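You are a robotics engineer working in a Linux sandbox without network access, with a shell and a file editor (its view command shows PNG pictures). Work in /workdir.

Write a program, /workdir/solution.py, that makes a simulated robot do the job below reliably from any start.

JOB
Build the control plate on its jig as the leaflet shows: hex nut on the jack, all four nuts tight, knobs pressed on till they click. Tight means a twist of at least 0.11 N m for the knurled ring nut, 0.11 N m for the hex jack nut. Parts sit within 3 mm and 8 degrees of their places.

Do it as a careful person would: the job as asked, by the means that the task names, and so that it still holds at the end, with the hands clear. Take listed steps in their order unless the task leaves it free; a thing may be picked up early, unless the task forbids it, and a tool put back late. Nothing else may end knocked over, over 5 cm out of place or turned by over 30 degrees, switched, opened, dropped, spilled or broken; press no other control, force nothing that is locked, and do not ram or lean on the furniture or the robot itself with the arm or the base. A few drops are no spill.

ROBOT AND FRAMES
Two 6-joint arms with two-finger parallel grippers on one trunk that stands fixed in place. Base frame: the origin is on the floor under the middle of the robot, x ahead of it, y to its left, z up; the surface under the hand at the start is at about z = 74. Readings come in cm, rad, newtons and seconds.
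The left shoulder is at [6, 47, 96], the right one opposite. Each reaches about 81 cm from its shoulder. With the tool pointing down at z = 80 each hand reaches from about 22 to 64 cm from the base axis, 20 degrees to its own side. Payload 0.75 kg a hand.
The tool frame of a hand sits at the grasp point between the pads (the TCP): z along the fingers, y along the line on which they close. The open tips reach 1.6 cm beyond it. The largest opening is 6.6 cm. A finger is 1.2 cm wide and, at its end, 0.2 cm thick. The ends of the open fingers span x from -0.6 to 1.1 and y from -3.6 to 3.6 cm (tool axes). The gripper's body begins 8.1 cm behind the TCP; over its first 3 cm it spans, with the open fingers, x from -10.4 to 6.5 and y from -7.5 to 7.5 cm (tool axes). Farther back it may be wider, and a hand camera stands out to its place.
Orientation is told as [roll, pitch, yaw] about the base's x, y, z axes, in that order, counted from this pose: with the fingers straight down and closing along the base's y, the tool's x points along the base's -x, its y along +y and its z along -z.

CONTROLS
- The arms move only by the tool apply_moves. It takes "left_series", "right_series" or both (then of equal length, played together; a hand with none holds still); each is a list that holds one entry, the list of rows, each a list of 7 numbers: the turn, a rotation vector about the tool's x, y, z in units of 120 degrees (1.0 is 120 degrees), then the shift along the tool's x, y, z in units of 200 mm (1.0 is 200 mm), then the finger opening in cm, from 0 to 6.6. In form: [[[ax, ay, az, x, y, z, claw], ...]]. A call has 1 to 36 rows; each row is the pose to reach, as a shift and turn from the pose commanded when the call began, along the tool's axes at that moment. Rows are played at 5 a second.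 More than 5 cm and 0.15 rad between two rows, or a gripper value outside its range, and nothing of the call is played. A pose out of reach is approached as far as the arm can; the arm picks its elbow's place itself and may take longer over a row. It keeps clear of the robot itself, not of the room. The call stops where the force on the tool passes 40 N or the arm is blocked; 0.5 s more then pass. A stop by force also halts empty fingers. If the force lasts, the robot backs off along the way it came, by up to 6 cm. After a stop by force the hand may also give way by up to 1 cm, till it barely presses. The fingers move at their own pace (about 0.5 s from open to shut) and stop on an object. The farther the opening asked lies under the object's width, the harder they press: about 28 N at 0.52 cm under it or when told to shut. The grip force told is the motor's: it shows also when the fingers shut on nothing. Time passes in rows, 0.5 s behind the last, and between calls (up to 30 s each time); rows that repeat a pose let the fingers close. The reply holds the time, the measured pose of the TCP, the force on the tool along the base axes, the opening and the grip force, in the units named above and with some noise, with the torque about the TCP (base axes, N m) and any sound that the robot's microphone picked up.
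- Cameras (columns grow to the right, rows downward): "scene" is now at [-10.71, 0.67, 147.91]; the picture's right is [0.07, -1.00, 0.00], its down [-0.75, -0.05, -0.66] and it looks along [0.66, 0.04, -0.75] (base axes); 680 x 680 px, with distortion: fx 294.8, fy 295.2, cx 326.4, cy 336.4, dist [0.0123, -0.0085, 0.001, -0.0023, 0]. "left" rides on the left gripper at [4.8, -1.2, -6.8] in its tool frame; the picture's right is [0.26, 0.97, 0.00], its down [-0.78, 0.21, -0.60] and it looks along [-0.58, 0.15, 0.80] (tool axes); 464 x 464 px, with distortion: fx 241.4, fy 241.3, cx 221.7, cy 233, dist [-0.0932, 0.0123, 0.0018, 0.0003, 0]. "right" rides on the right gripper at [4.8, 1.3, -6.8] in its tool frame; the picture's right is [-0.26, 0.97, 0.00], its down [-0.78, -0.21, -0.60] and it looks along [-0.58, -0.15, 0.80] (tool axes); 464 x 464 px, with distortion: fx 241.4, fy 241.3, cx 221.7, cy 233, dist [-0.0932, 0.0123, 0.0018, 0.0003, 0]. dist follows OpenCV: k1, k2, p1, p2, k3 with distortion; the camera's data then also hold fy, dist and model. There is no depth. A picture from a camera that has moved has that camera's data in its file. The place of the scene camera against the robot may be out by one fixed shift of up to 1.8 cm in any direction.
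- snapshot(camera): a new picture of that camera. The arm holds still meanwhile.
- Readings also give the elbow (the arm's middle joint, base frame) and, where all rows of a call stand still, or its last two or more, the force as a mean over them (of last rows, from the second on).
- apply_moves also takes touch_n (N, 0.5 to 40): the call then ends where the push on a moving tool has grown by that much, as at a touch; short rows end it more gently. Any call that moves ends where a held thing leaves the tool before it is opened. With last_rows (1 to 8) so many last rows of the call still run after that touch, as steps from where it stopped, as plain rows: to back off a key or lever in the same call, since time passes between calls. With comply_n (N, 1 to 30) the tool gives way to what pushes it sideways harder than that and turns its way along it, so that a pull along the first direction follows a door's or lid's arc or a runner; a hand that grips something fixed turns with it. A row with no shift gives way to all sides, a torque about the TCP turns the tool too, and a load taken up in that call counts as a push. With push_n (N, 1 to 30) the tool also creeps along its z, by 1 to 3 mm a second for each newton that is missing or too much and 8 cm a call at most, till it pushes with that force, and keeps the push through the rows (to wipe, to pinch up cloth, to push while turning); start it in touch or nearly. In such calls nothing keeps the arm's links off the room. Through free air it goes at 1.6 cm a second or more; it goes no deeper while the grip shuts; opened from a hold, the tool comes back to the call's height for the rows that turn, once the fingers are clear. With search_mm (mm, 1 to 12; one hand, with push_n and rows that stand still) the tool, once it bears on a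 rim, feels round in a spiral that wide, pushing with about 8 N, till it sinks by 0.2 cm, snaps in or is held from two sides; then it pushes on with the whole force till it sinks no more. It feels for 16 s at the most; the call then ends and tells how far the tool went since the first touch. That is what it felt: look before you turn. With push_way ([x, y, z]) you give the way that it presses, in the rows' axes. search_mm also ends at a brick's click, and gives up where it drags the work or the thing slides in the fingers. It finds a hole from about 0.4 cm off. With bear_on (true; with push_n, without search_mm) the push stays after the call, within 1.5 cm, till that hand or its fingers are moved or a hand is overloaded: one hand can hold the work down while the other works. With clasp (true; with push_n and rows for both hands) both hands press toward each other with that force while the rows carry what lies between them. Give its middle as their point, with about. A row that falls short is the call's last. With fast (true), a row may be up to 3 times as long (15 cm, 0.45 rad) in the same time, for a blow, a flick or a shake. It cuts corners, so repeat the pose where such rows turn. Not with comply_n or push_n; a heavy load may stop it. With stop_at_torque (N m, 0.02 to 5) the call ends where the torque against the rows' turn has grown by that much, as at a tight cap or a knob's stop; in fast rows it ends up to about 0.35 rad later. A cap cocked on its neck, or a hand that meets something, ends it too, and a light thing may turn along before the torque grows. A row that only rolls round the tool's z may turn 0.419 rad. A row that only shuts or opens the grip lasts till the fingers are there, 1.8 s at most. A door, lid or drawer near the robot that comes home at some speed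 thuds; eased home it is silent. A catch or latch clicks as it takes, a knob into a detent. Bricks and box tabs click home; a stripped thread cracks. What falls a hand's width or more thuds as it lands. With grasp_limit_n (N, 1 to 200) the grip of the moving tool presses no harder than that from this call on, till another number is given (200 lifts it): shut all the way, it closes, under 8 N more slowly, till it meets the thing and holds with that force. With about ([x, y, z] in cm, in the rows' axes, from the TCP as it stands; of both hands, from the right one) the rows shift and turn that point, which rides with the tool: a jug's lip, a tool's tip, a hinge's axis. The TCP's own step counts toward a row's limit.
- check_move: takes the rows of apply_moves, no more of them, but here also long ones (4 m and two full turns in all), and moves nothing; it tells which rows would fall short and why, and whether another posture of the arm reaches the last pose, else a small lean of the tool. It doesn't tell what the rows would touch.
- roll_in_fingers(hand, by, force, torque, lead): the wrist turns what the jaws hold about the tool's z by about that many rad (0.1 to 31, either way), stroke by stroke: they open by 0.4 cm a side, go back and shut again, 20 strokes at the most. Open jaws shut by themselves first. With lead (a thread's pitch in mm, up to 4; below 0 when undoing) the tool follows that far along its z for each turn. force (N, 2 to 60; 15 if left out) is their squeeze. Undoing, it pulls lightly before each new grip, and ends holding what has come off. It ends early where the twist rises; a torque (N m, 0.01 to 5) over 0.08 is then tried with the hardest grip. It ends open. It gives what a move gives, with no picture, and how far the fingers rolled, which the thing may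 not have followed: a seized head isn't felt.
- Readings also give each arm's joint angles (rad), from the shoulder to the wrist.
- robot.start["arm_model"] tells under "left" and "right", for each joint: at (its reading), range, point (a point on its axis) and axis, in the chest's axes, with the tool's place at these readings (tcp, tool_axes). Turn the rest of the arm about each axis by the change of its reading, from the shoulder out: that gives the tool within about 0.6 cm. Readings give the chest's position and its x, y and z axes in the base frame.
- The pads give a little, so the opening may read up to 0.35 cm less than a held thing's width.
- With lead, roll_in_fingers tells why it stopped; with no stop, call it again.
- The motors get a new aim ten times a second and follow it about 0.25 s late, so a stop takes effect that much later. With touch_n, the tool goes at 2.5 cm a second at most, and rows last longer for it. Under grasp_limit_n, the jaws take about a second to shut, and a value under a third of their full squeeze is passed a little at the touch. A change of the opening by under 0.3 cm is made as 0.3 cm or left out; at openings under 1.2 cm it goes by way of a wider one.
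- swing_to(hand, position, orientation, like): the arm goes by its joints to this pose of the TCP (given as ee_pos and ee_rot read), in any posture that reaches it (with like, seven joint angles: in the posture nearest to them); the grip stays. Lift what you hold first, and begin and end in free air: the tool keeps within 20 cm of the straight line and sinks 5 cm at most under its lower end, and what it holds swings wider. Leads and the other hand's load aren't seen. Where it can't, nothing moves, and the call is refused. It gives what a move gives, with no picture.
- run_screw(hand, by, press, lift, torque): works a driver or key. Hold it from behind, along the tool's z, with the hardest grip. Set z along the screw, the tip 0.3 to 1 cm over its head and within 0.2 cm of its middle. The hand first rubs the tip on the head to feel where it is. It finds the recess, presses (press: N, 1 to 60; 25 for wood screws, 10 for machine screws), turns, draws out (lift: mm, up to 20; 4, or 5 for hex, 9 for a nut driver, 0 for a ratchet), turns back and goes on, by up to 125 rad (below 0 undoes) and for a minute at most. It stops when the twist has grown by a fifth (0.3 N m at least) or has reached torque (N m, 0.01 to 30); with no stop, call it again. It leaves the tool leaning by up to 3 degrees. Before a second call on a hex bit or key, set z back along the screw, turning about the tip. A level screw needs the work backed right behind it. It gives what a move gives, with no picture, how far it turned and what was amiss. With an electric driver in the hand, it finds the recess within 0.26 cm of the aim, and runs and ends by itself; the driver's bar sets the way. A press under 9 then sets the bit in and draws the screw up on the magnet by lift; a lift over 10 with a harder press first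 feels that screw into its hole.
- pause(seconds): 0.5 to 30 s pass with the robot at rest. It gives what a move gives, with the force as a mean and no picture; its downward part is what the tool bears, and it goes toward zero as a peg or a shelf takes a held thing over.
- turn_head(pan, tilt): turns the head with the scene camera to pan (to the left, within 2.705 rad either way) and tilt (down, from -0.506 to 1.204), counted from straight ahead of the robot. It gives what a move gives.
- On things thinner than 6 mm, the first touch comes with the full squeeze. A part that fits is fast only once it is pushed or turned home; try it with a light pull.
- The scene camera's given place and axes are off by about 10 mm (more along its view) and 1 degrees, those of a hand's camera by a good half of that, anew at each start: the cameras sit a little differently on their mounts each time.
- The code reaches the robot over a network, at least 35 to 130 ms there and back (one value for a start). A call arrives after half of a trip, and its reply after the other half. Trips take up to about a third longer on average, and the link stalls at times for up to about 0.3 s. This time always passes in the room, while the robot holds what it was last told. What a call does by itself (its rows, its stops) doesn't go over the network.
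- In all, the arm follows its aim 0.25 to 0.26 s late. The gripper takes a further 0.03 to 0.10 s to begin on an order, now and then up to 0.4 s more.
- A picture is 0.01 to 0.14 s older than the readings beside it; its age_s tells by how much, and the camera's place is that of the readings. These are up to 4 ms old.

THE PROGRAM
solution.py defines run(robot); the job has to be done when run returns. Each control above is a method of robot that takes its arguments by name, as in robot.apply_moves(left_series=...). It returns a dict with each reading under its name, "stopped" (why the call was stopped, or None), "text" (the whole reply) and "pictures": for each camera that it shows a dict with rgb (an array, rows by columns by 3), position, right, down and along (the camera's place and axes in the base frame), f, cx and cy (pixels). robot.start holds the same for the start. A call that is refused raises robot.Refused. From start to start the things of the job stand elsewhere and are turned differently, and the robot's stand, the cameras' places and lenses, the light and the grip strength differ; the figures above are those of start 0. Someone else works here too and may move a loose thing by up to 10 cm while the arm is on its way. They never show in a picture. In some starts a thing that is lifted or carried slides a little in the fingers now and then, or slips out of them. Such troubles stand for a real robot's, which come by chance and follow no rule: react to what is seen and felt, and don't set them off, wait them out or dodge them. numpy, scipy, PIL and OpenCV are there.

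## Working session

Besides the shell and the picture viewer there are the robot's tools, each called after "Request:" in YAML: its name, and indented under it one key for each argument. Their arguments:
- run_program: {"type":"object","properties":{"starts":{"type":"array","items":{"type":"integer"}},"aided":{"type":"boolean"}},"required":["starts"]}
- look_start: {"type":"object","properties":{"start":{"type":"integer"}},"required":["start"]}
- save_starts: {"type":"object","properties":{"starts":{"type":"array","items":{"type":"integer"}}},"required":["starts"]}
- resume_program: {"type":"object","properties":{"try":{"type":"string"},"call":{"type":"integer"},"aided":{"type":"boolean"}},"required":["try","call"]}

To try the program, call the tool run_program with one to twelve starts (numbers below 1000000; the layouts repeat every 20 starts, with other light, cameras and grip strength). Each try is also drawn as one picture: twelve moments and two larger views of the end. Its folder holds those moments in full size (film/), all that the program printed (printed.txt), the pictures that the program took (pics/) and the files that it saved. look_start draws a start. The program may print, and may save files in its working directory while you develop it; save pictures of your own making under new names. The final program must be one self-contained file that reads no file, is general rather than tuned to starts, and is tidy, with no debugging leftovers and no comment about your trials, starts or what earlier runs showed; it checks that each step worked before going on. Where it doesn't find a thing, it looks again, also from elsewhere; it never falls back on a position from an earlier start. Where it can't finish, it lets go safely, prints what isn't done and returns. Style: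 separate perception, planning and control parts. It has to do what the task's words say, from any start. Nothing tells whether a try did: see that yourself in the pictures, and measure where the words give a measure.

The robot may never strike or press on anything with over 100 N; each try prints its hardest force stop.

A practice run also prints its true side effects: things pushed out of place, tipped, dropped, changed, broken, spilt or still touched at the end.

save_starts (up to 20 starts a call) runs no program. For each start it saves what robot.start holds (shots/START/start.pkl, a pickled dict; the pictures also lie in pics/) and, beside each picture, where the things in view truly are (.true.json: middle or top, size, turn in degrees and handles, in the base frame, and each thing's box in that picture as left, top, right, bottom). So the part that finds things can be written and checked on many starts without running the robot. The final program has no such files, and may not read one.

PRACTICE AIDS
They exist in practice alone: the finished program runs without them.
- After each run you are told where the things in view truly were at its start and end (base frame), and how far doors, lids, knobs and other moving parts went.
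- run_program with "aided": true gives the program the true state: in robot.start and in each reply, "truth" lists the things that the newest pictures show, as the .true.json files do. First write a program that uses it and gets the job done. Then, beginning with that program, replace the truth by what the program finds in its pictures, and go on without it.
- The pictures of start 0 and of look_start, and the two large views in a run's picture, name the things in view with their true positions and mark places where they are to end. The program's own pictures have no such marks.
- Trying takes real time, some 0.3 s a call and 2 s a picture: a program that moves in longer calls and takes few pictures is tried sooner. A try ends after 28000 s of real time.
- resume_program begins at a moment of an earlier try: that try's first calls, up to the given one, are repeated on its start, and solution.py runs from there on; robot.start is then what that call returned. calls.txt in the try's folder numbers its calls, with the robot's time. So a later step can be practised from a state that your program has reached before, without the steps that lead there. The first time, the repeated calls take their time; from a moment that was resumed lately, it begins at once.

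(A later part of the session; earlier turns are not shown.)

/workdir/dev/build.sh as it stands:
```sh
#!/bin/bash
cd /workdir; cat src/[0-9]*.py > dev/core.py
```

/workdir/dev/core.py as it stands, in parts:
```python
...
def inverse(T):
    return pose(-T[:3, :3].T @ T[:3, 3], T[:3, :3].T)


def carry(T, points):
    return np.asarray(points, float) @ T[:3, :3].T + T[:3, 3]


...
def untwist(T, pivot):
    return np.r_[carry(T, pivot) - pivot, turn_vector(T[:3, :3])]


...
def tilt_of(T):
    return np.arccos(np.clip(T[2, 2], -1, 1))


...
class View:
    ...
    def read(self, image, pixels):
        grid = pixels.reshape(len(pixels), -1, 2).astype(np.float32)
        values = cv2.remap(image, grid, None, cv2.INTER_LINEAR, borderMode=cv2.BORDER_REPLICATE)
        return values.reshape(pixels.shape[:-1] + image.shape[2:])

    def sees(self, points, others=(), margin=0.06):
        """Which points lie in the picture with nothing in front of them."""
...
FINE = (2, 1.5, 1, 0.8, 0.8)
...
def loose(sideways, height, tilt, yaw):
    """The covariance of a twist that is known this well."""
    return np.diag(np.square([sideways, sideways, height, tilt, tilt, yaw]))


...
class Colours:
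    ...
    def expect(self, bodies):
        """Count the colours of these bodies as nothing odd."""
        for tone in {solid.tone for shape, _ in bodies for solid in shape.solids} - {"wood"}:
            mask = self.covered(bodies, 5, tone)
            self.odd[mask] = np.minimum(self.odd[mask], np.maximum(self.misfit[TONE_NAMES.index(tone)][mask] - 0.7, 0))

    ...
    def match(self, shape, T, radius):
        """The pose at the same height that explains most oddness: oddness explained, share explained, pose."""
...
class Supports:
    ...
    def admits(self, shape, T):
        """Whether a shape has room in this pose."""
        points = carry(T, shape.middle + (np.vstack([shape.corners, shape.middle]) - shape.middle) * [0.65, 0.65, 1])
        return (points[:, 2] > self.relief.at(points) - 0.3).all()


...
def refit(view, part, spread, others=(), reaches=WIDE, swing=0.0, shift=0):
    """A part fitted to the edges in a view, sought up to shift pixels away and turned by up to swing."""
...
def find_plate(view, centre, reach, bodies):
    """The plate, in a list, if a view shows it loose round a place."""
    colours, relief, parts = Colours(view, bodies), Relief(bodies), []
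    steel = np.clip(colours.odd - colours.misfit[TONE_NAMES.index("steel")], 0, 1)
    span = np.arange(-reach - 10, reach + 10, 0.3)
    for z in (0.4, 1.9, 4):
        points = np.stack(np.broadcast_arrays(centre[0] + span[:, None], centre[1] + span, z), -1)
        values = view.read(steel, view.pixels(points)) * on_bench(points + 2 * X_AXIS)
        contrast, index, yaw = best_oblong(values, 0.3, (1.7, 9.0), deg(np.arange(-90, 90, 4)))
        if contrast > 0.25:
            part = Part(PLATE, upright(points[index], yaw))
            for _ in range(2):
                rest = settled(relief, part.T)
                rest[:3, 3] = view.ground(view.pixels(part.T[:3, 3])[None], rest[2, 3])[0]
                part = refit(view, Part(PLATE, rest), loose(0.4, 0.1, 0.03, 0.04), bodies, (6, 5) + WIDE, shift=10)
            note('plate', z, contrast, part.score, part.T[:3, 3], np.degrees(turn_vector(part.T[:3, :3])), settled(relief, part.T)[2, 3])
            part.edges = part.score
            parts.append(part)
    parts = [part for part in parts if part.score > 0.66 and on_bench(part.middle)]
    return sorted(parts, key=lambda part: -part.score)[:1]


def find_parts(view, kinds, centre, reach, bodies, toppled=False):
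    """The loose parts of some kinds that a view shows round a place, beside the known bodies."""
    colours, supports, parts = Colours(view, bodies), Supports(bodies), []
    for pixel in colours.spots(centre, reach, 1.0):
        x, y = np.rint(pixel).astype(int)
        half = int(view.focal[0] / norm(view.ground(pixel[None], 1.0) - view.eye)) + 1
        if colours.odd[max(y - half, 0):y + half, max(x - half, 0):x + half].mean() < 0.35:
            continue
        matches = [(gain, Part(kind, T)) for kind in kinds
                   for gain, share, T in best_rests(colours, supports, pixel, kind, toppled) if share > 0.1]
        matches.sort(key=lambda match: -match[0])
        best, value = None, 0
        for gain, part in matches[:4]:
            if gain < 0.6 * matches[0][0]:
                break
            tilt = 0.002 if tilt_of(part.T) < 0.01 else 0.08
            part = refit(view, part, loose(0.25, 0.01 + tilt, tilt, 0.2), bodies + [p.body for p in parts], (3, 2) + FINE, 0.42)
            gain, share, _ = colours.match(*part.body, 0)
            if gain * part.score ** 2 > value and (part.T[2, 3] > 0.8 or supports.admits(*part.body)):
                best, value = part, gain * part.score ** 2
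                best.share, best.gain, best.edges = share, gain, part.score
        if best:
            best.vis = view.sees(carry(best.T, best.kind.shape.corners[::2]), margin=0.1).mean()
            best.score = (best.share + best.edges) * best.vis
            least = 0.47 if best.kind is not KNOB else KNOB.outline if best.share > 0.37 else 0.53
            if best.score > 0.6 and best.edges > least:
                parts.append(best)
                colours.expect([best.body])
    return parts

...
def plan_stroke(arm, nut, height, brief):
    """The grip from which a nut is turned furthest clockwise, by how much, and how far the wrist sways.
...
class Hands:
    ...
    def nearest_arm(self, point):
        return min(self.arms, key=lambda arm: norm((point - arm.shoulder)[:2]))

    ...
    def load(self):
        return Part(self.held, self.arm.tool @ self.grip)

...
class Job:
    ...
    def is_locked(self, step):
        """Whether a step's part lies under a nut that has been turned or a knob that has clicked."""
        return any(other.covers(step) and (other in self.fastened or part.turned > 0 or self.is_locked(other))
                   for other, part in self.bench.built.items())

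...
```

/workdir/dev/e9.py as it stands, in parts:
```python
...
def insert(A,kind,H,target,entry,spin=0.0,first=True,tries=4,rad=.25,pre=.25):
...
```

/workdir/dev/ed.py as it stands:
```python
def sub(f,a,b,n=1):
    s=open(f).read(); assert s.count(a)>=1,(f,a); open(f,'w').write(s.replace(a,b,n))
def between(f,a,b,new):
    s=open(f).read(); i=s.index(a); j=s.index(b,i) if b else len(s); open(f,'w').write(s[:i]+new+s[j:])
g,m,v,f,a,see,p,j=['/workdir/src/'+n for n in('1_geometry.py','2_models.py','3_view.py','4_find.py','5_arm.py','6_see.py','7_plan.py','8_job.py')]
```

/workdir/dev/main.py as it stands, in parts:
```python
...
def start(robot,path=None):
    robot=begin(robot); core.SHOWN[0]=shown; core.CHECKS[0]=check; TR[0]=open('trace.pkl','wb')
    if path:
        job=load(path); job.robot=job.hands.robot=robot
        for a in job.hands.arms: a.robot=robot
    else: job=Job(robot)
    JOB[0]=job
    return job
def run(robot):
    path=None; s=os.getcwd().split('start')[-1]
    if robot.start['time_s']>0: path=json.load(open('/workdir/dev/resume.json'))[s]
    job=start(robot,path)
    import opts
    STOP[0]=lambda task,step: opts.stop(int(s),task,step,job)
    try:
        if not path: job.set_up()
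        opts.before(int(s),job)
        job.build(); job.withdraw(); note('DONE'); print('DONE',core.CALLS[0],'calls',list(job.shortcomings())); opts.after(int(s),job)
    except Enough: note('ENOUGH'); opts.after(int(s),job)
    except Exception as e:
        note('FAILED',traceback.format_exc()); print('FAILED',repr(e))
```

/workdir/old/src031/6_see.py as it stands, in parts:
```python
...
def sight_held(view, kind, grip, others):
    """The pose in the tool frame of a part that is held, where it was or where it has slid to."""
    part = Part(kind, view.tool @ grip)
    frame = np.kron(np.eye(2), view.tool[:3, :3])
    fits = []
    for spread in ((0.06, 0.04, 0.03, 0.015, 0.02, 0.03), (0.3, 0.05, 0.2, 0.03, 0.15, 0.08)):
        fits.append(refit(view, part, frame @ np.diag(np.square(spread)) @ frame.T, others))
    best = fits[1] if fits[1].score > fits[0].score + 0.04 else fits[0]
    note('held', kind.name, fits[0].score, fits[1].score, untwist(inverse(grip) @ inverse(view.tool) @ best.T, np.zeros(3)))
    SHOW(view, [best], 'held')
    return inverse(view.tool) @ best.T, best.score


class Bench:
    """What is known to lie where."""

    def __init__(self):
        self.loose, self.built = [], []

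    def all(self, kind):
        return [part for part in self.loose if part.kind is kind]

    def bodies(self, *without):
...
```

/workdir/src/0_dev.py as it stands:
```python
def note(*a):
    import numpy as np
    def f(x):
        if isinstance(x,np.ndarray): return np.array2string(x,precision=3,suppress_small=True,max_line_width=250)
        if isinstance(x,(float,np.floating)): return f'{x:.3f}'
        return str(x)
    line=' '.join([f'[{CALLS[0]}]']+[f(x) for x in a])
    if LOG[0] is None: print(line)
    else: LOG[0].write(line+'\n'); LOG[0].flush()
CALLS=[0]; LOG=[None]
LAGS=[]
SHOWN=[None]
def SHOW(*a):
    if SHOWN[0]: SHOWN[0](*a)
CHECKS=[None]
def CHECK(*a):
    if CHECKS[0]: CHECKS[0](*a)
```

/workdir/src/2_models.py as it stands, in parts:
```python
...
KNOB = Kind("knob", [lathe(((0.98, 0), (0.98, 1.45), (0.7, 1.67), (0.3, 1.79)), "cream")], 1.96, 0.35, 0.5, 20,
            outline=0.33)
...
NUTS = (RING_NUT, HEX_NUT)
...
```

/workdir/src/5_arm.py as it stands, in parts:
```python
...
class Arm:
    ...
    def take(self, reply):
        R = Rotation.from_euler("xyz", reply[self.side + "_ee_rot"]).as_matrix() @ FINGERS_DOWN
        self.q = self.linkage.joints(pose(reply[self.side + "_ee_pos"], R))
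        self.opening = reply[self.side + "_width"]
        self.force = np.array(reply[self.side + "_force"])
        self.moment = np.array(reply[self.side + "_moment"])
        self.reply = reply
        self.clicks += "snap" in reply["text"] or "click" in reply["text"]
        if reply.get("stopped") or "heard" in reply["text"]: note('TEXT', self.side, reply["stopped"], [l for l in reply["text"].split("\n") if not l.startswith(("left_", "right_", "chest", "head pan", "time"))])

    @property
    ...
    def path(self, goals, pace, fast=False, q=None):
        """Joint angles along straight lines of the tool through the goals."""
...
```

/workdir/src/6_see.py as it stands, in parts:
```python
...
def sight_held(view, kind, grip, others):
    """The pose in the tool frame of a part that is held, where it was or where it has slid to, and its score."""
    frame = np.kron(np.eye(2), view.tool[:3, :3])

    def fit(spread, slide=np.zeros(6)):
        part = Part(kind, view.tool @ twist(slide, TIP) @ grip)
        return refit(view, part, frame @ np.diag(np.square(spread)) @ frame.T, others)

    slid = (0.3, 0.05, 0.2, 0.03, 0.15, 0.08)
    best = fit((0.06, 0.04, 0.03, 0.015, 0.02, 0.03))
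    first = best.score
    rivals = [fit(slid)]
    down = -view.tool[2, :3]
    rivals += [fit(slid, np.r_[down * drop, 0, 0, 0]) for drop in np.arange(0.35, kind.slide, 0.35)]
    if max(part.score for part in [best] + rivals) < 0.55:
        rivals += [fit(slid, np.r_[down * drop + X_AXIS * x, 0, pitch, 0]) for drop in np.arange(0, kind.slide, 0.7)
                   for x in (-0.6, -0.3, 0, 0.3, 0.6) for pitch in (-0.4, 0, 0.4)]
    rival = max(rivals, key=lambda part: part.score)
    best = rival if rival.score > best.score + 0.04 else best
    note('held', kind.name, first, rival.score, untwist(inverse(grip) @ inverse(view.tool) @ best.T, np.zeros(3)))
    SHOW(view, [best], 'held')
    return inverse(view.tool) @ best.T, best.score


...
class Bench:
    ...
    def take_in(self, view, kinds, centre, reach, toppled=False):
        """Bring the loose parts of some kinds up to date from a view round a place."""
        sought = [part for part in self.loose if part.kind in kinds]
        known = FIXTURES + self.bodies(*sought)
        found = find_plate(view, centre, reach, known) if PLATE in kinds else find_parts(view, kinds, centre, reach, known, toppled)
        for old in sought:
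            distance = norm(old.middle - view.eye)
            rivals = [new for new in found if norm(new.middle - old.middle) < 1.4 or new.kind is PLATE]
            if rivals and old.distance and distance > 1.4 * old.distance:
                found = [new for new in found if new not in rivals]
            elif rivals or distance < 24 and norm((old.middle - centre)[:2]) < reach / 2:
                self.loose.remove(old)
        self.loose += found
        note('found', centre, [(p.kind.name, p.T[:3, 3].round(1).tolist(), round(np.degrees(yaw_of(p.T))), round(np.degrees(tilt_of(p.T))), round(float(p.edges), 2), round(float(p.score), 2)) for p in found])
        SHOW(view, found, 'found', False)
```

View /tmp/m.png

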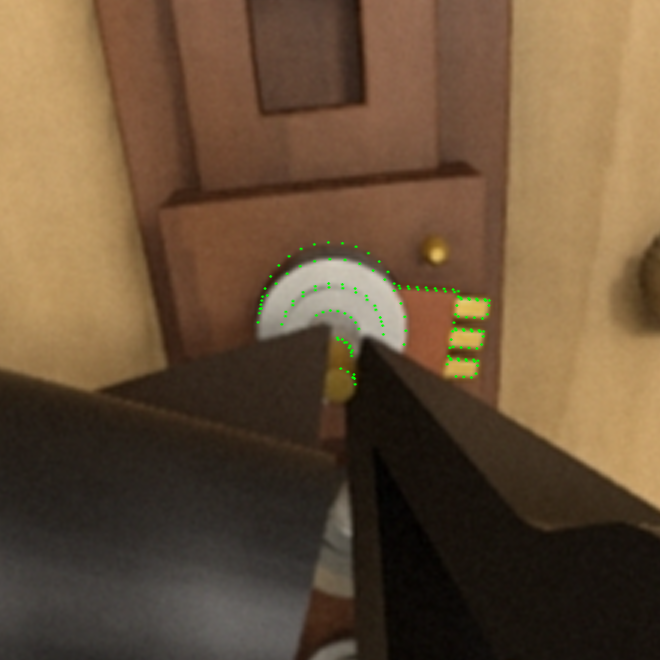

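```bash
cd /workdir; cat > /tmp/e2.py <<'E'
import sys; sys.path.insert(0,'/workdir/dev')
from ed import *
between(f,'        best, value = None, 0\n',None,'''        fits = []
        for gain, part in matches[:4]:
            if gain >= 0.6 * matches[0][0]:
                tilt = 0.002 if tilt_of(part.T) < 0.01 else 0.08
                others = bodies + [other.body for other in parts]
                part = refit(view, part, loose(0.25, 0.01 + tilt, tilt, 0.2), others, (3, 2) + FINE, 0.42)
                gain, share, _ = colours.match(*part.body, 0)
                if gain > 0 and (part.T[2, 3] > 0.8 or supports.admits(*part.body)):
                    fits.append((gain * part.score ** 2, share, part))
        if fits:
            _, share, part = max(fits, key=lambda fit: fit[0])
            in_view = view.sees(carry(part.T, part.kind.shape.corners[::2]), margin=0.1).mean()
            least = 0.47 if part.kind is not KNOB else KNOB.outline if share > 0.37 else 0.53
            if part.score > least and (share + part.score) * in_view > 0.6:
                parts.append(part)
                colours.expect([part.body])
    return parts
''')
sub(f,"            part.edges = part.score\n","")
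sub(see,"round(float(p.edges), 2), ","")
sub(see,"    first = best.score\n","")
sub(see,'''    best = rival if rival.score > best.score + 0.04 else best
    note('held', kind.name, first, rival.score, untwist(inverse(grip) @ inverse(view.tool) @ best.T, np.zeros(3)))
''','''    note('held', kind.name, best.score, rival.score, untwist(inverse(grip) @ inverse(view.tool) @ rival.T, np.zeros(3)))
    best = rival if rival.score > best.score + 0.04 else best
''')
sub(a,'''        if reply.get("stopped") or "heard" in reply["text"]: note('TEXT', self.side, reply["stopped"], [l for l in reply["text"].split("\\n") if not l.startswith(("left_", "right_", "chest", "head pan", "time"))])''','''        TEXT(self.side, reply)''')
open('/workdir/src/0_dev.py','a').write('''def TEXT(side, reply):
    if reply.get("stopped") or "heard" in reply["text"]: note('TEXT', side, reply["stopped"], [l for l in reply["text"].split("\\n") if not l.startswith(("left_", "right_", "chest", "head pan", "time"))])
''')
E
python3 /tmp/e2.py; cat > dev/assemble.py <<'E'
import re,glob,sys
head=open('/workdir/dev/head.txt').read()
body=''.join(open(f).read() for f in sorted(glob.glob('/workdir/src/[1-9]*.py')))
body=''.join(l for l in body.splitlines(True) if not re.match(r'\s*(note|SHOW|CHECK|TEXT)\(',l))
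body=re.sub(r'\n{4,}','\n\n\n',body)
body=re.sub(r'\n+(# =====)',r'\n\n\n\1',body)
out=sys.argv[1] if len(sys.argv)>1 else '/workdir/final.py'
open(out,'w').write(head+body.rstrip()+'\n'); compile(open(out).read(),out,'exec'); print(len((head+body).splitlines()),'lines; long:',sum(len(l)>120 for l in body.splitlines()))
E
cat > dev/head.txt <<'E'
"""Builds the control plate on its jig: pots, jack, plate, washers, nuts and knobs, in the leaflet's order.

Perception fits models of the station and the parts to the pictures of the hand cameras, and keeps each arm
calibrated against the jig. Planning chooses grasps, ways and strokes. Control moves the soft arms, feels for
touches, clicks and twist, and checks each step before the next. Lengths are in cm, angles in rad.
"""

E
bash dev/build.sh; python3 dev/assemble.py; python3 -m pyflakes final.py 2>&1 | head; mkdir -p old/src035; cp src/* old/src035/; cat solution.py; cat > dev/t29.py <<'E'
import sys; sys.path.insert(0,'/workdir/dev')
from t13 import *
import main
for s,n in ((124,None),(142,None)):
    cks=sorted(glob.glob(f'/workdir/runs/034_start{s}/ck*.pkl')); n,job=pickle.load(open(cks[-1],'rb'))
    for step,part in job.bench.built.items():
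        if step.kind in NUTS:
            arm=job.hands.nearest_arm(part.middle)
            for b in (0,1):
                st=plan_stroke(arm,part,3.59,b); print(s,step.kind.name,step.y,arm.side,b,round(st.arc,2),st.sway,st.afresh,np.degrees(np.arccos(-st.start[2,2])).round(1),np.degrees(st.start[2,1]).round(1))
    print([ (st.kind.name[:2],job.is_locked(st)) for st in job.steps])
E
python3 dev/t29.py
```

```text
2216 lines; long: 8
python3.13: No module named pyflakes
import sys; sys.path.insert(0,'/workdir/dev')
from main import run
124 ring nut 2.1 right 0 5.2 0.0 False 0.0 0.0
124 ring nut 2.1 right 1 5.2 0.0 False 0.0 0.0
124 ring nut -2.1 right 0 5.2 0.0 False 0.0 0.0
124 ring nut -2.1 right 1 5.2 0.0 False 0.0 0.0
124 hex nut -6.3 right 0 4.67 0.0 False 0.0 0.0
124 hex nut -6.3 right 1 4.67 0.0 False 0.0 0.0
124 ring nut 6.3 right 0 2.2 2.2 0 9.1 -3.5
124 ring nut 6.3 right 1 0.98 0.0 1 7.5 -3.5
[('po', True), ('po', True), ('po', True), ('ja', True), ('pl', True), ('wa', True), ('wa', True), ('wa', True), ('wa', True), ('ri', True), ('ri', False), ('he', False), ('ri', True), ('kn', False), ('kn', False), ('kn', False)]
142 hex nut -6.3 right 0 4.84 0.0 False 0.0 0.0
142 hex nut -6.3 right 1 4.84 0.0 False 0.0 0.0
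142 ring nut -2.1 right 0 5.2 0.0 False 0.0 0.0
142 ring nut -2.1 right 1 5.2 0.0 False 0.0 0.0
142 ring nut 2.1 right 0 1.99 2.2 0 9.9 -3.5
142 ring nut 2.1 right 1 0.88 0.0 1 8.3 -3.5
[('po', True), ('po', True), ('po', True), ('ja', True), ('pl', True), ('wa', False), ('wa', True), ('wa', True), ('wa', True), ('he', False), ('ri', False), ('ri', False), ('ri', False), ('kn', False), ('kn', False), ('kn', False)]
```

Request:
run_program:
  starts: [144,146,147,148,149,150,151,152,153,155,157,162]

```text
start 144: the program ran to its end; ended at 654 s after 420 calls; force stops 0; side effects: none; picture: runs/035_start144/film.png
truly, at the start (base frame, cm): control pot middle [37.5, -11.0, 75.6], turned 40.0 degrees; control pot middle [64.1, 12.7, 75.6], turned -87.0 degrees; control pot middle [50.7, 7.6, 75.6], turned -147.0 degrees; jack socket middle [45.9, 6.2, 75.5], turned 2.0 degrees; bare control plate middle [62.0, -10.0, 75.8], turned -90.0 degrees; brass washer middle [47.4, -25.9, 75.7], turned 90.0 degrees; brass washer middle [51.8, -25.9, 75.7], turned 90.0 degrees; brass washer middle [56.2, -25.9, 75.7], turned 90.0 degrees; brass washer middle [60.6, -25.9, 75.7], turned 90.0 degrees; knurled ring nut middle [47.4, -31.5, 75.8], turned 90.0 degrees; knurled ring nut middle [51.8, -31.5, 75.8], turned 90.0 degrees; knurled ring nut middle [56.2, -31.5, 75.8], turned 90.0 degrees; hex jack nut middle [60.6, -31.5, 75.8], turned 90.0 degrees; cream dome knob middle [55.6, 10.5, 74.9], turned 35.0 degrees; cream dome knob middle [52.7, 20.4, 74.9], turned -172.0 degrees; cream dome knob middle [63.5, 8.9, 74.9], turned -92.0 degrees
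truly, at the end (base frame, cm): control pot middle [49.4, -3.7, 77.4], turned -90.0 degrees; control pot middle [49.3, -12.1, 77.4], turned -89.0 degrees; control pot middle [49.3, -7.9, 77.4], turned -91.0 degrees; jack socket middle [50.0, -16.3, 76.3], turned -90.0 degrees; bare control plate middle [44.8, -12.7, 74.5], turned -87.0 degrees; brass washer middle [47.4, -25.9, 75.7], turned 90.0 degrees; brass washer middle [51.8, -25.9, 75.7], turned 90.0 degrees; brass washer middle [56.2, -25.9, 75.7], turned 90.0 degrees; brass washer middle [60.6, -25.9, 75.7], turned 90.0 degrees; knurled ring nut middle [47.4, -31.5, 75.8], turned 90.0 degrees; knurled ring nut middle [51.8, -31.5, 75.8], turned 90.0 degrees; knurled ring nut middle [56.2, -31.5, 75.8], turned 90.0 degrees; hex jack nut middle [60.6, -31.5, 75.8], turned 90.0 degrees; cream dome knob middle [55.6, 10.5, 74.9], turned 35.0 degrees; cream dome knob middle [52.7, 20.4, 74.9], turned -172.0 degrees; cream dome knob middle [63.5, 8.9, 74.9], turned -92.0 degrees
truly, parts that move: white box left front ear turns from 90 (shut) to 0 (open) degrees: -0 at the start, -0 to -0 on the way, -0 at the end; white box left side turns from 90 (shut) to 0 (open) degrees: 0 at the start, 0 to 0 on the way, 0 at the end; white box inner wall turns from 90 (shut) to 0 (open) degrees: 0 at the start, 0 to 0 on the way, 0 at the end
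FAILED Trouble('the plate cannot be taken')

start 146: the program ran to its end; ended at 1495 s after 1150 calls; force stops 1, the hardest at 40 N; side effects: none; picture: runs/035_start146/film.png
truly, at the start (base frame, cm): control pot middle [31.7, 24.4, 75.6], turned -170.0 degrees; control pot middle [33.5, 10.1, 75.6], turned -15.0 degrees; control pot middle [33.7, 33.5, 75.6], turned -82.0 degrees; jack socket middle [28.9, 12.9, 75.5], turned 168.0 degrees; bare control plate middle [57.0, 10.0, 75.8], turned -90.0 degrees; brass washer middle [42.2, -7.8, 74.6], turned 91.0 degrees; brass washer middle [47.6, -7.5, 74.6], turned 84.0 degrees; brass washer middle [51.2, -5.9, 75.7], turned 90.0 degrees; brass washer middle [55.6, -7.1, 75.2], turned 111.0 degrees; knurled ring nut middle [42.4, -11.5, 75.8], turned 90.0 degrees; knurled ring nut middle [46.8, -11.5, 75.8], turned 90.0 degrees; knurled ring nut middle [51.2, -11.5, 75.8], turned 90.0 degrees; hex jack nut middle [55.6, -11.5, 75.8], turned 90.0 degrees; cream dome knob middle [51.4, 29.2, 74.9], turned 65.0 degrees; cream dome knob middle [55.4, 41.3, 74.9], turned 134.0 degrees; cream dome knob middle [36.8, 17.6, 74.9], turned -152.0 degrees
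truly, at the end (base frame, cm): control pot middle [44.3, 12.1, 77.4], turned -91.0 degrees; control pot middle [44.4, 7.9, 77.4], turned -90.0 degrees; control pot middle [44.3, 16.3, 77.4], turned -91.0 degrees; bare control plate middle [45.0, 10.0, 77.1], turned -90.0 degrees; brass washer middle [45.0, 16.3, 77.3], turned 62.0 degrees; brass washer middle [45.0, 3.7, 77.3], turned 72.0 degrees; brass washer middle [45.0, 12.1, 77.3], turned 113.0 degrees; brass washer middle [45.1, 7.9, 77.3], turned -128.0 degrees; knurled ring nut middle [45.0, 16.3, 77.6], turned 87.0 degrees; cream dome knob middle [45.0, 12.1, 78.9], turned 47.0 degrees; cream dome knob middle [45.0, 16.3, 78.9], turned 135.0 degrees; cream dome knob middle [45.0, 7.9, 78.9], turned -149.0 degrees; red pickup middle [33.5, 47.5, 75.0], turned -87.0 degrees; blue lead middle [38.5, -39.0, 74.2]; yellow lead middle [38.5, -27.5, 74.2]; blue pickup middle [41.5, 47.5, 75.0], turned -94.0 degrees
truly, parts that move: white box inner wall turns from 90 (shut) to 0 (open) degrees: 0 at the start, 0 to 0 on the way, 0 at the end
DONE 1150 calls []

start 147: the program ran to its end; ended at 4200 s after 2573 calls; force stops 0; side effects: none; picture: runs/035_start147/film.png
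truly, at the start (base frame, cm): control pot middle [46.7, 29.7, 75.6], turned 108.0 degrees; control pot middle [25.2, 3.6, 75.6], turned -125.0 degrees; control pot middle [34.4, 19.5, 75.6], turned -157.0 degrees; jack socket middle [53.9, -6.4, 75.5], turned 50.0 degrees; bare control plate middle [52.0, 5.0, 75.8], turned -90.0 degrees; brass washer middle [37.1, -12.7, 74.6], turned 100.0 degrees; brass washer middle [41.8, -10.9, 75.7], turned 90.0 degrees; brass washer middle [46.3, -12.9, 74.6], turned 99.0 degrees; brass washer middle [50.8, -12.8, 74.6], turned 86.0 degrees; knurled ring nut middle [37.4, -16.5, 75.8], turned 90.0 degrees; knurled ring nut middle [41.8, -16.5, 75.8], turned 90.0 degrees; knurled ring nut middle [46.2, -16.5, 75.8], turned 90.0 degrees; hex jack nut middle [50.6, -16.5, 75.8], turned 90.0 degrees; cream dome knob middle [45.3, 20.6, 74.9], turned -91.0 degrees; cream dome knob middle [45.0, -3.4, 74.9], turned -111.0 degrees; cream dome knob middle [25.7, 31.1, 74.9], turned 62.0 degrees
truly, at the end (base frame, cm): control pot middle [39.4, 2.9, 77.4], turned -89.0 degrees; control pot middle [39.3, 11.3, 77.4], turned -90.0 degrees; control pot middle [39.4, 7.1, 77.4], turned -92.0 degrees; jack socket middle [40.0, -1.3, 76.3], turned 90.0 degrees; bare control plate middle [40.0, 5.0, 77.1], turned -89.0 degrees; brass washer middle [40.0, 7.1, 77.3], turned 66.0 degrees; brass washer middle [39.9, 11.3, 77.3], turned 103.0 degrees; brass washer middle [40.0, 2.9, 77.3], turned 96.0 degrees; brass washer middle [43.7, -2.2, 74.6], turned 62.0 degrees; knurled ring nut middle [37.4, -16.5, 75.8], turned 90.0 degrees; knurled ring nut middle [40.0, 7.1, 77.6], turned 75.0 degrees; knurled ring nut middle [40.0, 2.9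, 78.1], turned 88.0 degrees; hex jack nut middle [50.6, -16.5, 75.8], turned 90.0 degrees; cream dome knob middle [45.3, 20.6, 74.9], turned -91.0 degrees; cream dome knob middle [45.1, -3.4, 74.9], turned -111.0 degrees; cream dome knob middle [25.7, 31.1, 74.9], turned 62.0 degrees

start 148: the program ran to its end; ended at 1684 s after 1061 calls; force stops 0; side effects: none; picture: runs/035_start148/film.png
truly, at the start (base frame, cm): control pot middle [43.6, 20.6, 75.6], turned 143.0 degrees; control pot middle [52.9, 25.5, 75.6], turned 137.0 degrees; control pot middle [31.5, -0.1, 75.6], turned -11.0 degrees; jack socket middle [52.2, -9.6, 75.5], turned -145.0 degrees; bare control plate middle [57.0, 0.0, 75.8], turned -90.0 degrees; brass washer middle [42.4, -15.9, 75.7], turned 90.0 degrees; brass washer middle [46.8, -15.9, 75.7], turned 90.0 degrees; brass washer middle [51.2, -15.9, 75.7], turned 90.0 degrees; knurled ring nut middle [42.4, -21.5, 75.8], turned 90.0 degrees; knurled ring nut middle [46.8, -21.5, 75.8], turned 90.0 degrees; knurled ring nut middle [51.2, -21.5, 75.8], turned 90.0 degrees; hex jack nut middle [55.6, -21.5, 75.8], turned 90.0 degrees; cream dome knob middle [33.4, 10.0, 74.9], turned 61.0 degrees; cream dome knob middle [36.3, 25.3, 74.9], turned 176.0 degrees; cream dome knob middle [52.0, 14.4, 74.9], turned 95.0 degrees; yellow lead middle [38.5, -37.5, 74.2]
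truly, at the end (base frame, cm): control pot middle [44.4, 2.1, 77.4], turned -92.0 degrees; control pot middle [44.4, -2.1, 77.4], turned -91.0 degrees; control pot middle [44.4, 6.3, 77.4], turned -90.0 degrees; jack socket middle [45.0, -6.3, 76.3], turned -90.0 degrees; bare control plate middle [45.0, -0.1, 77.1], turned -90.0 degrees; brass washer middle [45.1, 6.2, 77.3], turned -102.0 degrees; brass washer middle [45.0, -2.2, 77.3], turned 100.0 degrees; brass washer middle [45.0, 2.0, 77.3], turned 116.0 degrees; brass washer middle [44.9, -6.4, 77.3], turned 98.0 degrees; knurled ring nut middle [42.4, -21.5, 75.8], turned 90.0 degrees; knurled ring nut middle [29.9, 0.5, 74.2], turned -48.0 degrees; knurled ring nut middle [51.2, -21.5, 75.8], turned 90.0 degrees; hex jack nut middle [55.6, -21.5, 75.8], turned 90.0 degrees; cream dome knob middle [33.4, 10.0, 74.9], turned 61.0 degrees; cream dome knob middle [36.3, 25.3, 74.9], turned 176.0 degrees; cream dome knob middle [52.0, 14.4, 74.9], turned 95.0 degrees
truly, parts that move: white box left front ear turns from 90 (shut) to 0 (open) degrees: -0 at the start, -0 to -0 on the way, -0 at the end
FAILED Trouble('no washer is to be found')

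start 149: the program ran to its end; ended at 1476 s after 1055 calls; force stops 0; side effects: none; picture: runs/035_start149/film.png
truly, at the start (base frame, cm): control pot middle [33.0, -4.5, 75.6], turned 22.0 degrees; control pot middle [29.9, 13.0, 75.6], turned -64.0 degrees; control pot middle [48.9, 35.2, 75.6], turned 138.0 degrees; jack socket middle [62.0, 6.4, 75.5], turned -33.0 degrees; bare control plate middle [57.0, 5.0, 75.8], turned -90.0 degrees; brass washer middle [42.4, -10.9, 75.7], turned 90.0 degrees; brass washer middle [47.4, -12.5, 74.6], turned 100.0 degrees; brass washer middle [51.2, -10.9, 75.7], turned 90.0 degrees; brass washer middle [55.5, -12.9, 74.6], turned 88.0 degrees; knurled ring nut middle [42.4, -16.5, 75.8], turned 90.0 degrees; knurled ring nut middle [46.8, -16.5, 75.8], turned 90.0 degrees; knurled ring nut middle [51.2, -16.5, 75.8], turned 90.0 degrees; hex jack nut middle [55.6, -16.5, 75.8], turned 90.0 degrees; cream dome knob middle [37.2, 19.9, 74.9], turned 35.0 degrees; cream dome knob middle [37.7, 3.3, 74.9], turned 139.0 degrees; cream dome knob middle [53.1, 26.3, 74.9], turned 29.0 degrees
truly, at the end (base frame, cm): control pot middle [44.3, 7.1, 77.4], turned -92.0 degrees; control pot middle [44.3, 11.3, 77.4], turned -92.0 degrees; control pot middle [44.3, 2.9, 77.4], turned -92.0 degrees; bare control plate middle [45.0, 5.0, 77.1], turned -90.0 degrees; brass washer middle [45.0, 11.2, 77.3], turned 84.0 degrees; brass washer middle [45.0, -1.2, 77.3], turned 25.0 degrees; brass washer middle [45.0, 7.1, 77.3], turned 107.0 degrees; brass washer middle [45.0, 2.9, 77.3], turned 72.0 degrees; knurled ring nut middle [45.0, 11.3, 77.6], turned 80.0 degrees; hex jack nut middle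 [45.0, -1.3, 77.6], turned -78.0 degrees; cream dome knob middle [45.0, 7.1, 78.9], turned 37.0 degrees; cream dome knob middle [45.0, 2.9, 78.9], turned 143.0 degrees; cream dome knob middle [45.0, 11.3, 78.9], turned 28.0 degrees; red pickup middle [33.5, 42.5, 75.0], turned -87.0 degrees; yellow lead middle [38.5, -32.5, 74.2]; blue lead middle [38.5, -44.0, 74.2]
truly, parts that move: white box left front ear turns from 90 (shut) to 0 (open) degrees: -0 at the start, -0 to -0 on the way, -0 at the end; white box inner wall turns from 90 (shut) to 0 (open) degrees: 0 at the start, 0 to 0 on the way, 0 at the end
DONE 1055 calls []

start 150: the program ran to its end; ended at 1680 s after 1076 calls; force stops 0; side effects: none; picture: runs/035_start150/film.png
truly, at the start (base frame, cm): control pot middle [32.8, -8.3, 75.6], turned 84.0 degrees; control pot middle [41.7, 28.1, 75.6], turned 20.0 degrees; control pot middle [31.3, 16.9, 75.6], turned -82.0 degrees; jack socket middle [37.6, 9.4, 75.5], turned -31.0 degrees; bare control plate middle [57.0, 10.0, 75.8], turned -90.0 degrees; brass washer middle [42.4, -6.0, 75.7], turned 91.0 degrees; brass washer middle [46.8, -5.9, 75.7], turned 90.0 degrees; brass washer middle [51.2, -5.9, 75.7], turned 90.0 degrees; brass washer middle [55.9, -7.4, 74.6], turned 92.0 degrees; knurled ring nut middle [42.4, -11.5, 75.8], turned 90.0 degrees; knurled ring nut middle [46.8, -11.5, 75.8], turned 90.0 degrees; knurled ring nut middle [51.2, -11.5, 75.8], turned 90.0 degrees; hex jack nut middle [55.6, -11.5, 75.8], turned 90.0 degrees; cream dome knob middle [51.0, 18.0, 74.9], turned -151.0 degrees; cream dome knob middle [51.0, 25.5, 74.9], turned -108.0 degrees; cream dome knob middle [54.3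, 29.6, 74.9], turned -92.0 degrees
truly, at the end (base frame, cm): control pot middle [44.3, 7.9, 77.4], turned -91.0 degrees; control pot middle [44.4, 12.1, 77.4], turned -89.0 degrees; control pot middle [44.4, 16.3, 77.4], turned -90.0 degrees; bare control plate middle [45.0, 9.9, 77.1], turned -90.0 degrees; brass washer middle [45.6, 15.9, 78.1], turned 77.0 degrees; brass washer middle [45.0, 12.1, 77.3], turned 87.0 degrees; brass washer middle [45.0, 7.9, 77.3], turned 143.0 degrees; knurled ring nut middle [45.0, 12.1, 78.1], turned 87.0 degrees; knurled ring nut middle [46.8, -11.5, 75.8], turned 90.0 degrees; knurled ring nut middle [51.2, -11.5, 75.8], turned 90.0 degrees; hex jack nut middle [55.6, -11.5, 75.8], turned 90.0 degrees; cream dome knob middle [51.0, 18.0, 74.9], turned -151.0 degrees; cream dome knob middle [51.0, 25.5, 74.9], turned -108.0 degrees; cream dome knob middle [54.3, 29.6, 74.9], turned -92.0 degrees; control plate leaflet middle [74.8, 2.5, 87.3], turned -90.0 degrees; blue lead middle [38.5, -39.0, 74.2]
FAILED Trouble('no washer is to be found')

start 151: the program ran to its end; ended at 1282 s after 962 calls; force stops 0; side effects: none; picture: runs/035_start151/film.png
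truly, at the start (base frame, cm): control pot middle [31.0, 9.4, 75.6], turned 172.0 degrees; control pot middle [32.2, -7.0, 75.6], turned -114.0 degrees; control pot middle [26.3, -8.2, 75.6], turned -40.0 degrees; jack socket middle [55.7, -23.7, 75.5], turned -148.0 degrees; bare control plate middle [52.0, -10.0, 75.8], turned -90.0 degrees; brass washer middle [37.4, -25.9, 75.7], turned 90.0 degrees; brass washer middle [41.8, -25.9, 75.7], turned 90.0 degrees; brass washer middle [46.2, -25.9, 75.7], turned 90.0 degrees; brass washer middle [50.2, -27.3, 74.6], turned 81.0 degrees; knurled ring nut middle [37.4, -31.5, 75.8], turned 90.0 degrees; knurled ring nut middle [41.8, -31.5, 75.8], turned 90.0 degrees; knurled ring nut middle [46.2, -31.5, 75.8], turned 90.0 degrees; hex jack nut middle [50.6, -31.5, 75.8], turned 90.0 degrees; cream dome knob middle [49.9, 12.4, 74.9], turned -112.0 degrees; cream dome knob middle [25.2, 11.2, 74.9], turned 136.0 degrees; cream dome knob middle [28.0, 15.8, 74.9], turned -97.0 degrees
truly, at the end (base frame, cm): control pot middle [39.4, -12.1, 77.4], turned -92.0 degrees; control pot middle [39.3, -3.7, 77.4], turned -92.0 degrees; control pot middle [39.4, -7.9, 77.4], turned -92.0 degrees; bare control plate middle [40.0, -10.0, 77.1], turned -90.0 degrees; brass washer middle [40.0, -3.7, 77.3], turned 85.0 degrees; brass washer middle [40.0, -7.9, 77.3], turned 95.0 degrees; brass washer middle [40.0, -12.1, 77.3], turned 86.0 degrees; knurled ring nut middle [40.0, -3.7, 77.6], turned 72.0 degrees; knurled ring nut middle [40.0, -7.9, 77.6], turned 71.0 degrees; knurled ring nut middle [40.0, -12.1, 77.6], turned 73.0 degrees; hex jack nut middle [40.0, -16.3, 77.6], turned -83.0 degrees; cream dome knob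 middle [40.0, -12.1, 78.9], turned -109.0 degrees; cream dome knob middle [40.0, -7.9, 78.9], turned 136.0 degrees; cream dome knob middle [40.0, -3.7, 78.9], turned -94.0 degrees; red pickup middle [28.5, 27.5, 75.0], turned -87.0 degrees; white box left front ear middle [28.9, 44.6, 74.1], turned to -0.0 degrees (shut 90.0, open 0.0)
truly, parts that move: white box left front ear turns from 90 (shut) to 0 (open) degrees: -0 at the start, -0 to -0 on the way, -0 at the end
DONE 962 calls []

start 152: the program ran to its end; ended at 1352 s after 963 calls; force stops 0; side effects: none; picture: runs/035_start152/film.png
truly, at the start (base frame, cm): control pot middle [30.5, -1.4, 75.6], turned 99.0 degrees; control pot middle [25.1, -7.3, 75.6], turned -85.0 degrees; control pot middle [51.4, 21.9, 75.6], turned -19.0 degrees; jack socket middle [40.4, 19.1, 75.5], turned -23.0 degrees; bare control plate middle [52.0, 0.0, 75.8], turned -90.0 degrees; brass washer middle [37.4, -15.9, 75.7], turned 90.0 degrees; brass washer middle [41.8, -15.9, 75.7], turned 90.0 degrees; brass washer middle [46.1, -17.6, 74.6], turned 91.0 degrees; brass washer middle [50.7, -18.2, 74.6], turned 89.0 degrees; knurled ring nut middle [37.4, -21.5, 75.8], turned 90.0 degrees; knurled ring nut middle [41.8, -21.5, 75.8], turned 90.0 degrees; knurled ring nut middle [46.2, -21.5, 75.8], turned 90.0 degrees; hex jack nut middle [50.6, -21.5, 75.8], turned 90.0 degrees; cream dome knob middle [30.8, 23.7, 74.9], turned -116.0 degrees; cream dome knob middle [44.6, 23.3, 74.9], turned -19.0 degrees; cream dome knob middle [29.2, 6.3, 74.9], turned 116.0 degrees
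truly, at the end (base frame, cm): control pot middle [39.3, 2.1, 77.4], turned -92.0 degrees; control pot middle [39.3, -2.1, 77.4], turned -92.0 degrees; control pot middle [39.3, 6.3, 77.4], turned -92.0 degrees; bare control plate middle [40.0, 0.0, 77.1], turned -90.0 degrees; brass washer middle [40.0, 2.1, 77.3], turned 69.0 degrees; brass washer middle [40.0, 6.3, 77.3], turned 70.0 degrees; brass washer middle [40.0, -2.1, 77.3], turned 79.0 degrees; knurled ring nut middle [40.0, -2.1, 77.6], turned 76.0 degrees; knurled ring nut middle [40.0, 2.1, 77.6], turned 76.0 degrees; knurled ring nut middle [40.0, 6.3, 77.6], turned 75.0 degrees; hex jack nut middle [40.0, -6.3, 77.6], turned -87.0 degrees; cream dome knob middle [40.0, -2.1, 78.9], turned -119.0 degrees; cream dome knob middle [40.0, 6.3, 78.9], turned -16.0 degrees; cream dome knob middle [40.0, 2.1, 78.9], turned 121.0 degrees; red pickup middle [28.5, 37.5, 75.0], turned -87.0 degrees; yellow lead middle [33.5, -37.5, 74.2]
DONE 963 calls []

start 153: the program ran to its end; ended at 1473 s after 1052 calls; force stops 1, the hardest at 40 N; side effects: none; picture: runs/035_start153/film.png
truly, at the start (base frame, cm): control pot middle [28.1, -5.9, 75.6], turned -86.0 degrees; control pot middle [45.5, 36.0, 75.6], turned 156.0 degrees; control pot middle [34.0, 21.1, 75.6], turned 9.0 degrees; jack socket middle [27.1, 5.6, 75.5], turned 153.0 degrees; bare control plate middle [52.0, 5.0, 75.8], turned -90.0 degrees; brass washer middle [36.9, -12.3, 74.6], turned 102.0 degrees; brass washer middle [42.1, -12.6, 74.6], turned 95.0 degrees; brass washer middle [46.2, -10.9, 75.7], turned 90.0 degrees; brass washer middle [50.6, -10.9, 75.7], turned 90.0 degrees; knurled ring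 nut middle [37.4, -16.5, 75.8], turned 90.0 degrees; knurled ring nut middle [41.8, -16.5, 75.8], turned 90.0 degrees; knurled ring nut middle [46.2, -16.5, 75.8], turned 90.0 degrees; hex jack nut middle [50.6, -16.5, 75.8], turned 90.0 degrees; cream dome knob middle [46.0, 4.9, 74.9], turned 9.0 degrees; cream dome knob middle [26.6, 20.3, 74.9], turned -54.0 degrees; cream dome knob middle [32.8, 7.9, 74.9], turned 123.0 degrees
truly, at the end (base frame, cm): control pot middle [39.4, 7.1, 77.4], turned -91.0 degrees; control pot middle [39.4, 2.9, 77.4], turned -92.0 degrees; control pot middle [39.4, 11.3, 77.4], turned -92.0 degrees; jack socket middle [40.0, -1.3, 76.3], turned 88.0 degrees; bare control plate middle [40.0, 5.0, 77.1], turned -90.0 degrees; brass washer middle [40.0, -1.2, 77.3], turned 119.0 degrees; brass washer middle [40.1, 2.9, 77.3], turned 37.0 degrees; brass washer middle [40.1, 11.3, 77.3], turned 88.0 degrees; brass washer middle [40.0, 7.1, 77.3], turned 98.0 degrees; knurled ring nut middle [40.0, 11.3, 77.6], turned 96.0 degrees; hex jack nut middle [40.0, -1.3, 77.6], turned -67.0 degrees; cream dome knob middle [40.0, 2.9, 78.9], turned 11.0 degrees; cream dome knob middle [40.0, 7.1, 78.9], turned -57.0 degrees; cream dome knob middle [40.0, 11.3, 78.9], turned 120.0 degrees; red pickup middle [28.5, 42.5, 75.0], turned -87.0 degrees; yellow lead middle [33.5, -32.5, 74.2]
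truly, parts that move: white box inner wall turns from 90 (shut) to 0 (open) degrees: 0 at the start, 0 to 0 on the way, 0 at the end
DONE 1052 calls []

start 155: the program ran to its end; ended at 1068 s after 620 calls; force stops 0; side effects: none; picture: runs/035_start155/film.png
truly, at the start (base frame, cm): control pot middle [32.2, 4.2, 75.6], turned -60.0 degrees; control pot middle [28.6, -13.4, 75.6], turned -144.0 degrees; control pot middle [34.3, -6.5, 75.6], turned 109.0 degrees; jack socket middle [34.2, 20.1, 75.5], turned 22.0 degrees; bare control plate middle [52.0, -10.0, 75.8], turned -90.0 degrees; brass washer middle [37.4, -25.9, 75.7], turned 90.0 degrees; brass washer middle [41.8, -25.9, 75.7], turned 90.0 degrees; brass washer middle [46.2, -25.9, 75.7], turned 90.0 degrees; brass washer middle [50.6, -25.9, 75.7], turned 90.0 degrees; knurled ring nut middle [37.4, -31.5, 75.8], turned 90.0 degrees; knurled ring nut middle [41.8, -31.5, 75.8], turned 90.0 degrees; knurled ring nut middle [46.2, -31.5, 75.8], turned 90.0 degrees; hex jack nut middle [50.6, -31.5, 75.8], turned 90.0 degrees; cream dome knob middle [31.4, -0.3, 74.9], turned -91.0 degrees; cream dome knob middle [39.6, 9.7, 74.9], turned -68.0 degrees; cream dome knob middle [25.0, 5.8, 74.9], turned -26.0 degrees
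truly, at the end (base frame, cm): control pot middle [39.4, -7.9, 77.4], turned -90.0 degrees; control pot middle [39.4, -3.7, 77.4], turned -90.0 degrees; control pot middle [39.4, -12.1, 77.4], turned -89.0 degrees; jack socket middle [39.5, -16.3, 76.4], turned -90.0 degrees; bare control plate middle [52.0, -10.0, 75.8], turned -90.0 degrees; brass washer middle [37.4, -25.9, 75.7], turned 90.0 degrees; brass washer middle [41.8, -25.9, 75.7], turned 90.0 degrees; brass washer middle [46.2, -25.9, 75.7], turned 90.0 degrees; knurled ring nut middle [37.4, -31.5, 75.8], turned 90.0 degrees; knurled ring nut middle [41.8, -31.5, 75.8], turned 90.0 degrees; knurled ring nut middle [46.2, -31.5, 75.8], turned 90.0 degrees; cream dome knob middle [31.4, -0.3, 74.9], turned -91.0 degrees; cream dome knob middle [39.6, 9.7, 74.9], turned -68.0 degrees; cream dome knob middle [25.0, 5.8, 74.9], turned -26.0 degrees; red pickup middle [28.5, 27.5, 75.0], turned -87.0 degrees; white box left front ear middle [28.9, 44.6, 74.1], turned to -0.0 degrees (shut 90.0, open 0.0)
truly, parts that move: white box inner wall turns from 90 (shut) to 0 (open) degrees: 0 at the start, 0 to 0 on the way, 0 at the end; white box wall top turns from 90 (shut) to 0 (open) degrees: -0 at the start, -0 to -0 on the way, -0 at the end; white box left front ear turns from 90 (shut) to 0 (open) degrees: -0 at the start, -0 to -0 on the way, -0 at the end; white box front wall turns from 90 (shut) to 0 (open) degrees: -0 at the start, -0 to -0 on the way, -0 at the end; white box left side turns from 90 (shut) to 0 (open) degrees: 0 at the start, 0 to 0 on the way, 0 at the end
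FAILED Trouble('the jack is no longer where it was')

start 157: the program ran to its end; ended at 1472 s after 1043 calls; force stops 0; side effects: none; picture: runs/035_start157/film.png
truly, at the start (base frame, cm): control pot middle [33.7, 2.0, 75.6], turned -141.0 degrees; control pot middle [41.4, 21.6, 75.6], turned -124.0 degrees; control pot middle [31.1, 14.1, 75.6], turned -123.0 degrees; jack socket middle [36.5, 26.1, 75.5], turned -166.0 degrees; bare control plate middle [57.0, 5.0, 75.8], turned -90.0 degrees; brass washer middle [42.4, -10.9, 75.7], turned 90.0 degrees; brass washer middle [46.8, -10.9, 75.7], turned 90.0 degrees; brass washer middle [51.4, -12.6, 74.6], turned 88.0 degrees; brass washer middle [56.0, -12.1, 75.1], turned 90.0 degrees; knurled ring nut middle [42.4, -16.5, 75.8], turned 90.0 degrees; knurled ring nut middle [46.8, -16.5, 75.8], turned 90.0 degrees; knurled ring nut middle [51.2, -16.5, 75.8], turned 90.0 degrees; hex jack nut middle [55.6, -16.5, 75.8], turned 90.0 degrees; cream dome knob middle [34.0, 20.2, 74.9], turned -149.0 degrees; cream dome knob middle [43.4, 26.4, 74.9], turned 97.0 degrees; cream dome knob middle [53.3, 29.5, 74.9], turned -11.0 degrees
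truly, at the end (base frame, cm): control pot middle [44.3, 7.1, 77.4], turned -90.0 degrees; control pot middle [44.3, 2.9, 77.4], turned -92.0 degrees; control pot middle [44.3, 11.3, 77.4], turned -92.0 degrees; bare control plate middle [45.0, 5.0, 77.1], turned -90.0 degrees; brass washer middle [44.9, 11.3, 77.3], turned 77.0 degrees; brass washer middle [45.0, 2.9, 77.3], turned 87.0 degrees; brass washer middle [44.9, 7.1, 77.3], turned 169.0 degrees; knurled ring nut middle [45.0, 11.3, 77.6], turned 76.0 degrees; hex jack nut middle [45.0, -1.3, 77.6], turned -63.0 degrees; cream dome knob middle [45.0, 2.9, 78.9], turned -148.0 degrees; cream dome knob middle [45.0, 11.3, 78.9], turned 91.0 degrees; cream dome knob middle [45.0, 7.1, 78.9], turned -12.0 degrees; red pickup middle [33.5, 42.5, 75.0], turned -87.0 degrees; yellow lead middle [38.5, -32.5, 74.2]; blue lead middle [38.5, -44.0, 74.2]; blue pickup middle [41.5, 42.5, 75.0], turned -94.0 degrees
DONE 1043 calls []

start 162: the program ran to its end; ended at 1913 s after 1400 calls; force stops 0; side effects: none; picture: runs/035_start162/film.png
truly, at the start (base frame, cm): control pot middle [49.0, 22.1, 75.6], turned 107.0 degrees; control pot middle [39.0, 5.6, 75.6], turned -137.0 degrees; control pot middle [48.6, 15.2, 75.6], turned 93.0 degrees; jack socket middle [42.3, 20.8, 75.5], turned -101.0 degrees; bare control plate middle [62.0, -5.0, 75.8], turned -90.0 degrees; brass washer middle [47.8, -22.1, 75.1], turned 89.0 degrees; brass washer middle [52.2, -22.0, 75.2], turned 95.0 degrees; brass washer middle [56.3, -22.6, 74.6], turned 78.0 degrees; brass washer middle [59.9, -22.6, 74.6], turned 85.0 degrees; knurled ring nut middle [47.4, -26.5, 75.8], turned 90.0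 degrees; knurled ring nut middle [51.8, -26.5, 75.8], turned 90.0 degrees; knurled ring nut middle [56.2, -26.5, 75.8], turned 90.0 degrees; hex jack nut middle [60.6, -26.5, 75.8], turned 90.0 degrees; cream dome knob middle [35.1, 12.0, 74.9], turned -56.0 degrees; cream dome knob middle [60.6, 7.8, 74.9], turned -137.0 degrees; cream dome knob middle [58.7, 17.0, 74.9], turned 167.0 degrees
truly, at the end (base frame, cm): control pot middle [49.3, -2.9, 77.4], turned -91.0 degrees; control pot middle [49.3, -7.1, 77.4], turned -92.0 degrees; jack socket middle [50.0, -11.3, 76.3], turned -90.0 degrees; bare control plate middle [50.0, -5.0, 77.1], turned -90.0 degrees; brass washer middle [49.9, -11.3, 77.3], turned 116.0 degrees; hex jack nut middle [50.0, -11.3, 77.6], turned -86.0 degrees; cream dome knob middle [50.0, 1.3, 78.9], turned -59.0 degrees; cream dome knob middle [50.0, -7.1, 79.0], turned -136.0 degrees; cream dome knob middle [50.0, -2.9, 78.9], turned 147.0 degrees; control plate leaflet middle [79.9, -5.6, 87.3], turned -90.0 degrees; yellow lead middle [43.5, -42.5, 74.2]; blue lead middle [43.5, -54.0, 74.2]; yellow plug middle [54.4, -40.1, 74.5], turned -90.0 degrees; yellow plug middle [54.4, -44.9, 74.5], turned -90.0 degrees; blue plug middle [54.4, -51.6, 74.5], turned -90.0 degrees; blue pickup middle [46.5, 32.5, 75.0], turned -94.0 degrees
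truly, parts that move: white box left front ear turns from 90 (shut) to 0 (open) degrees: -0 at the start, -0 to -0 on the way, -0 at the end; white box inner wall turns from 90 (shut) to 0 (open) degrees: 0 at the start, 0 to 0 on the way, 0 at the end; white box wall top turns from 90 (shut) to 0 (open) degrees: -0 at the start, -0 to -0 on the way, -0 at the end; white box left side turns from 90 (shut) to 0 (open) degrees: 0 at the start, 0 to 0 on the way, 0 at the end
```

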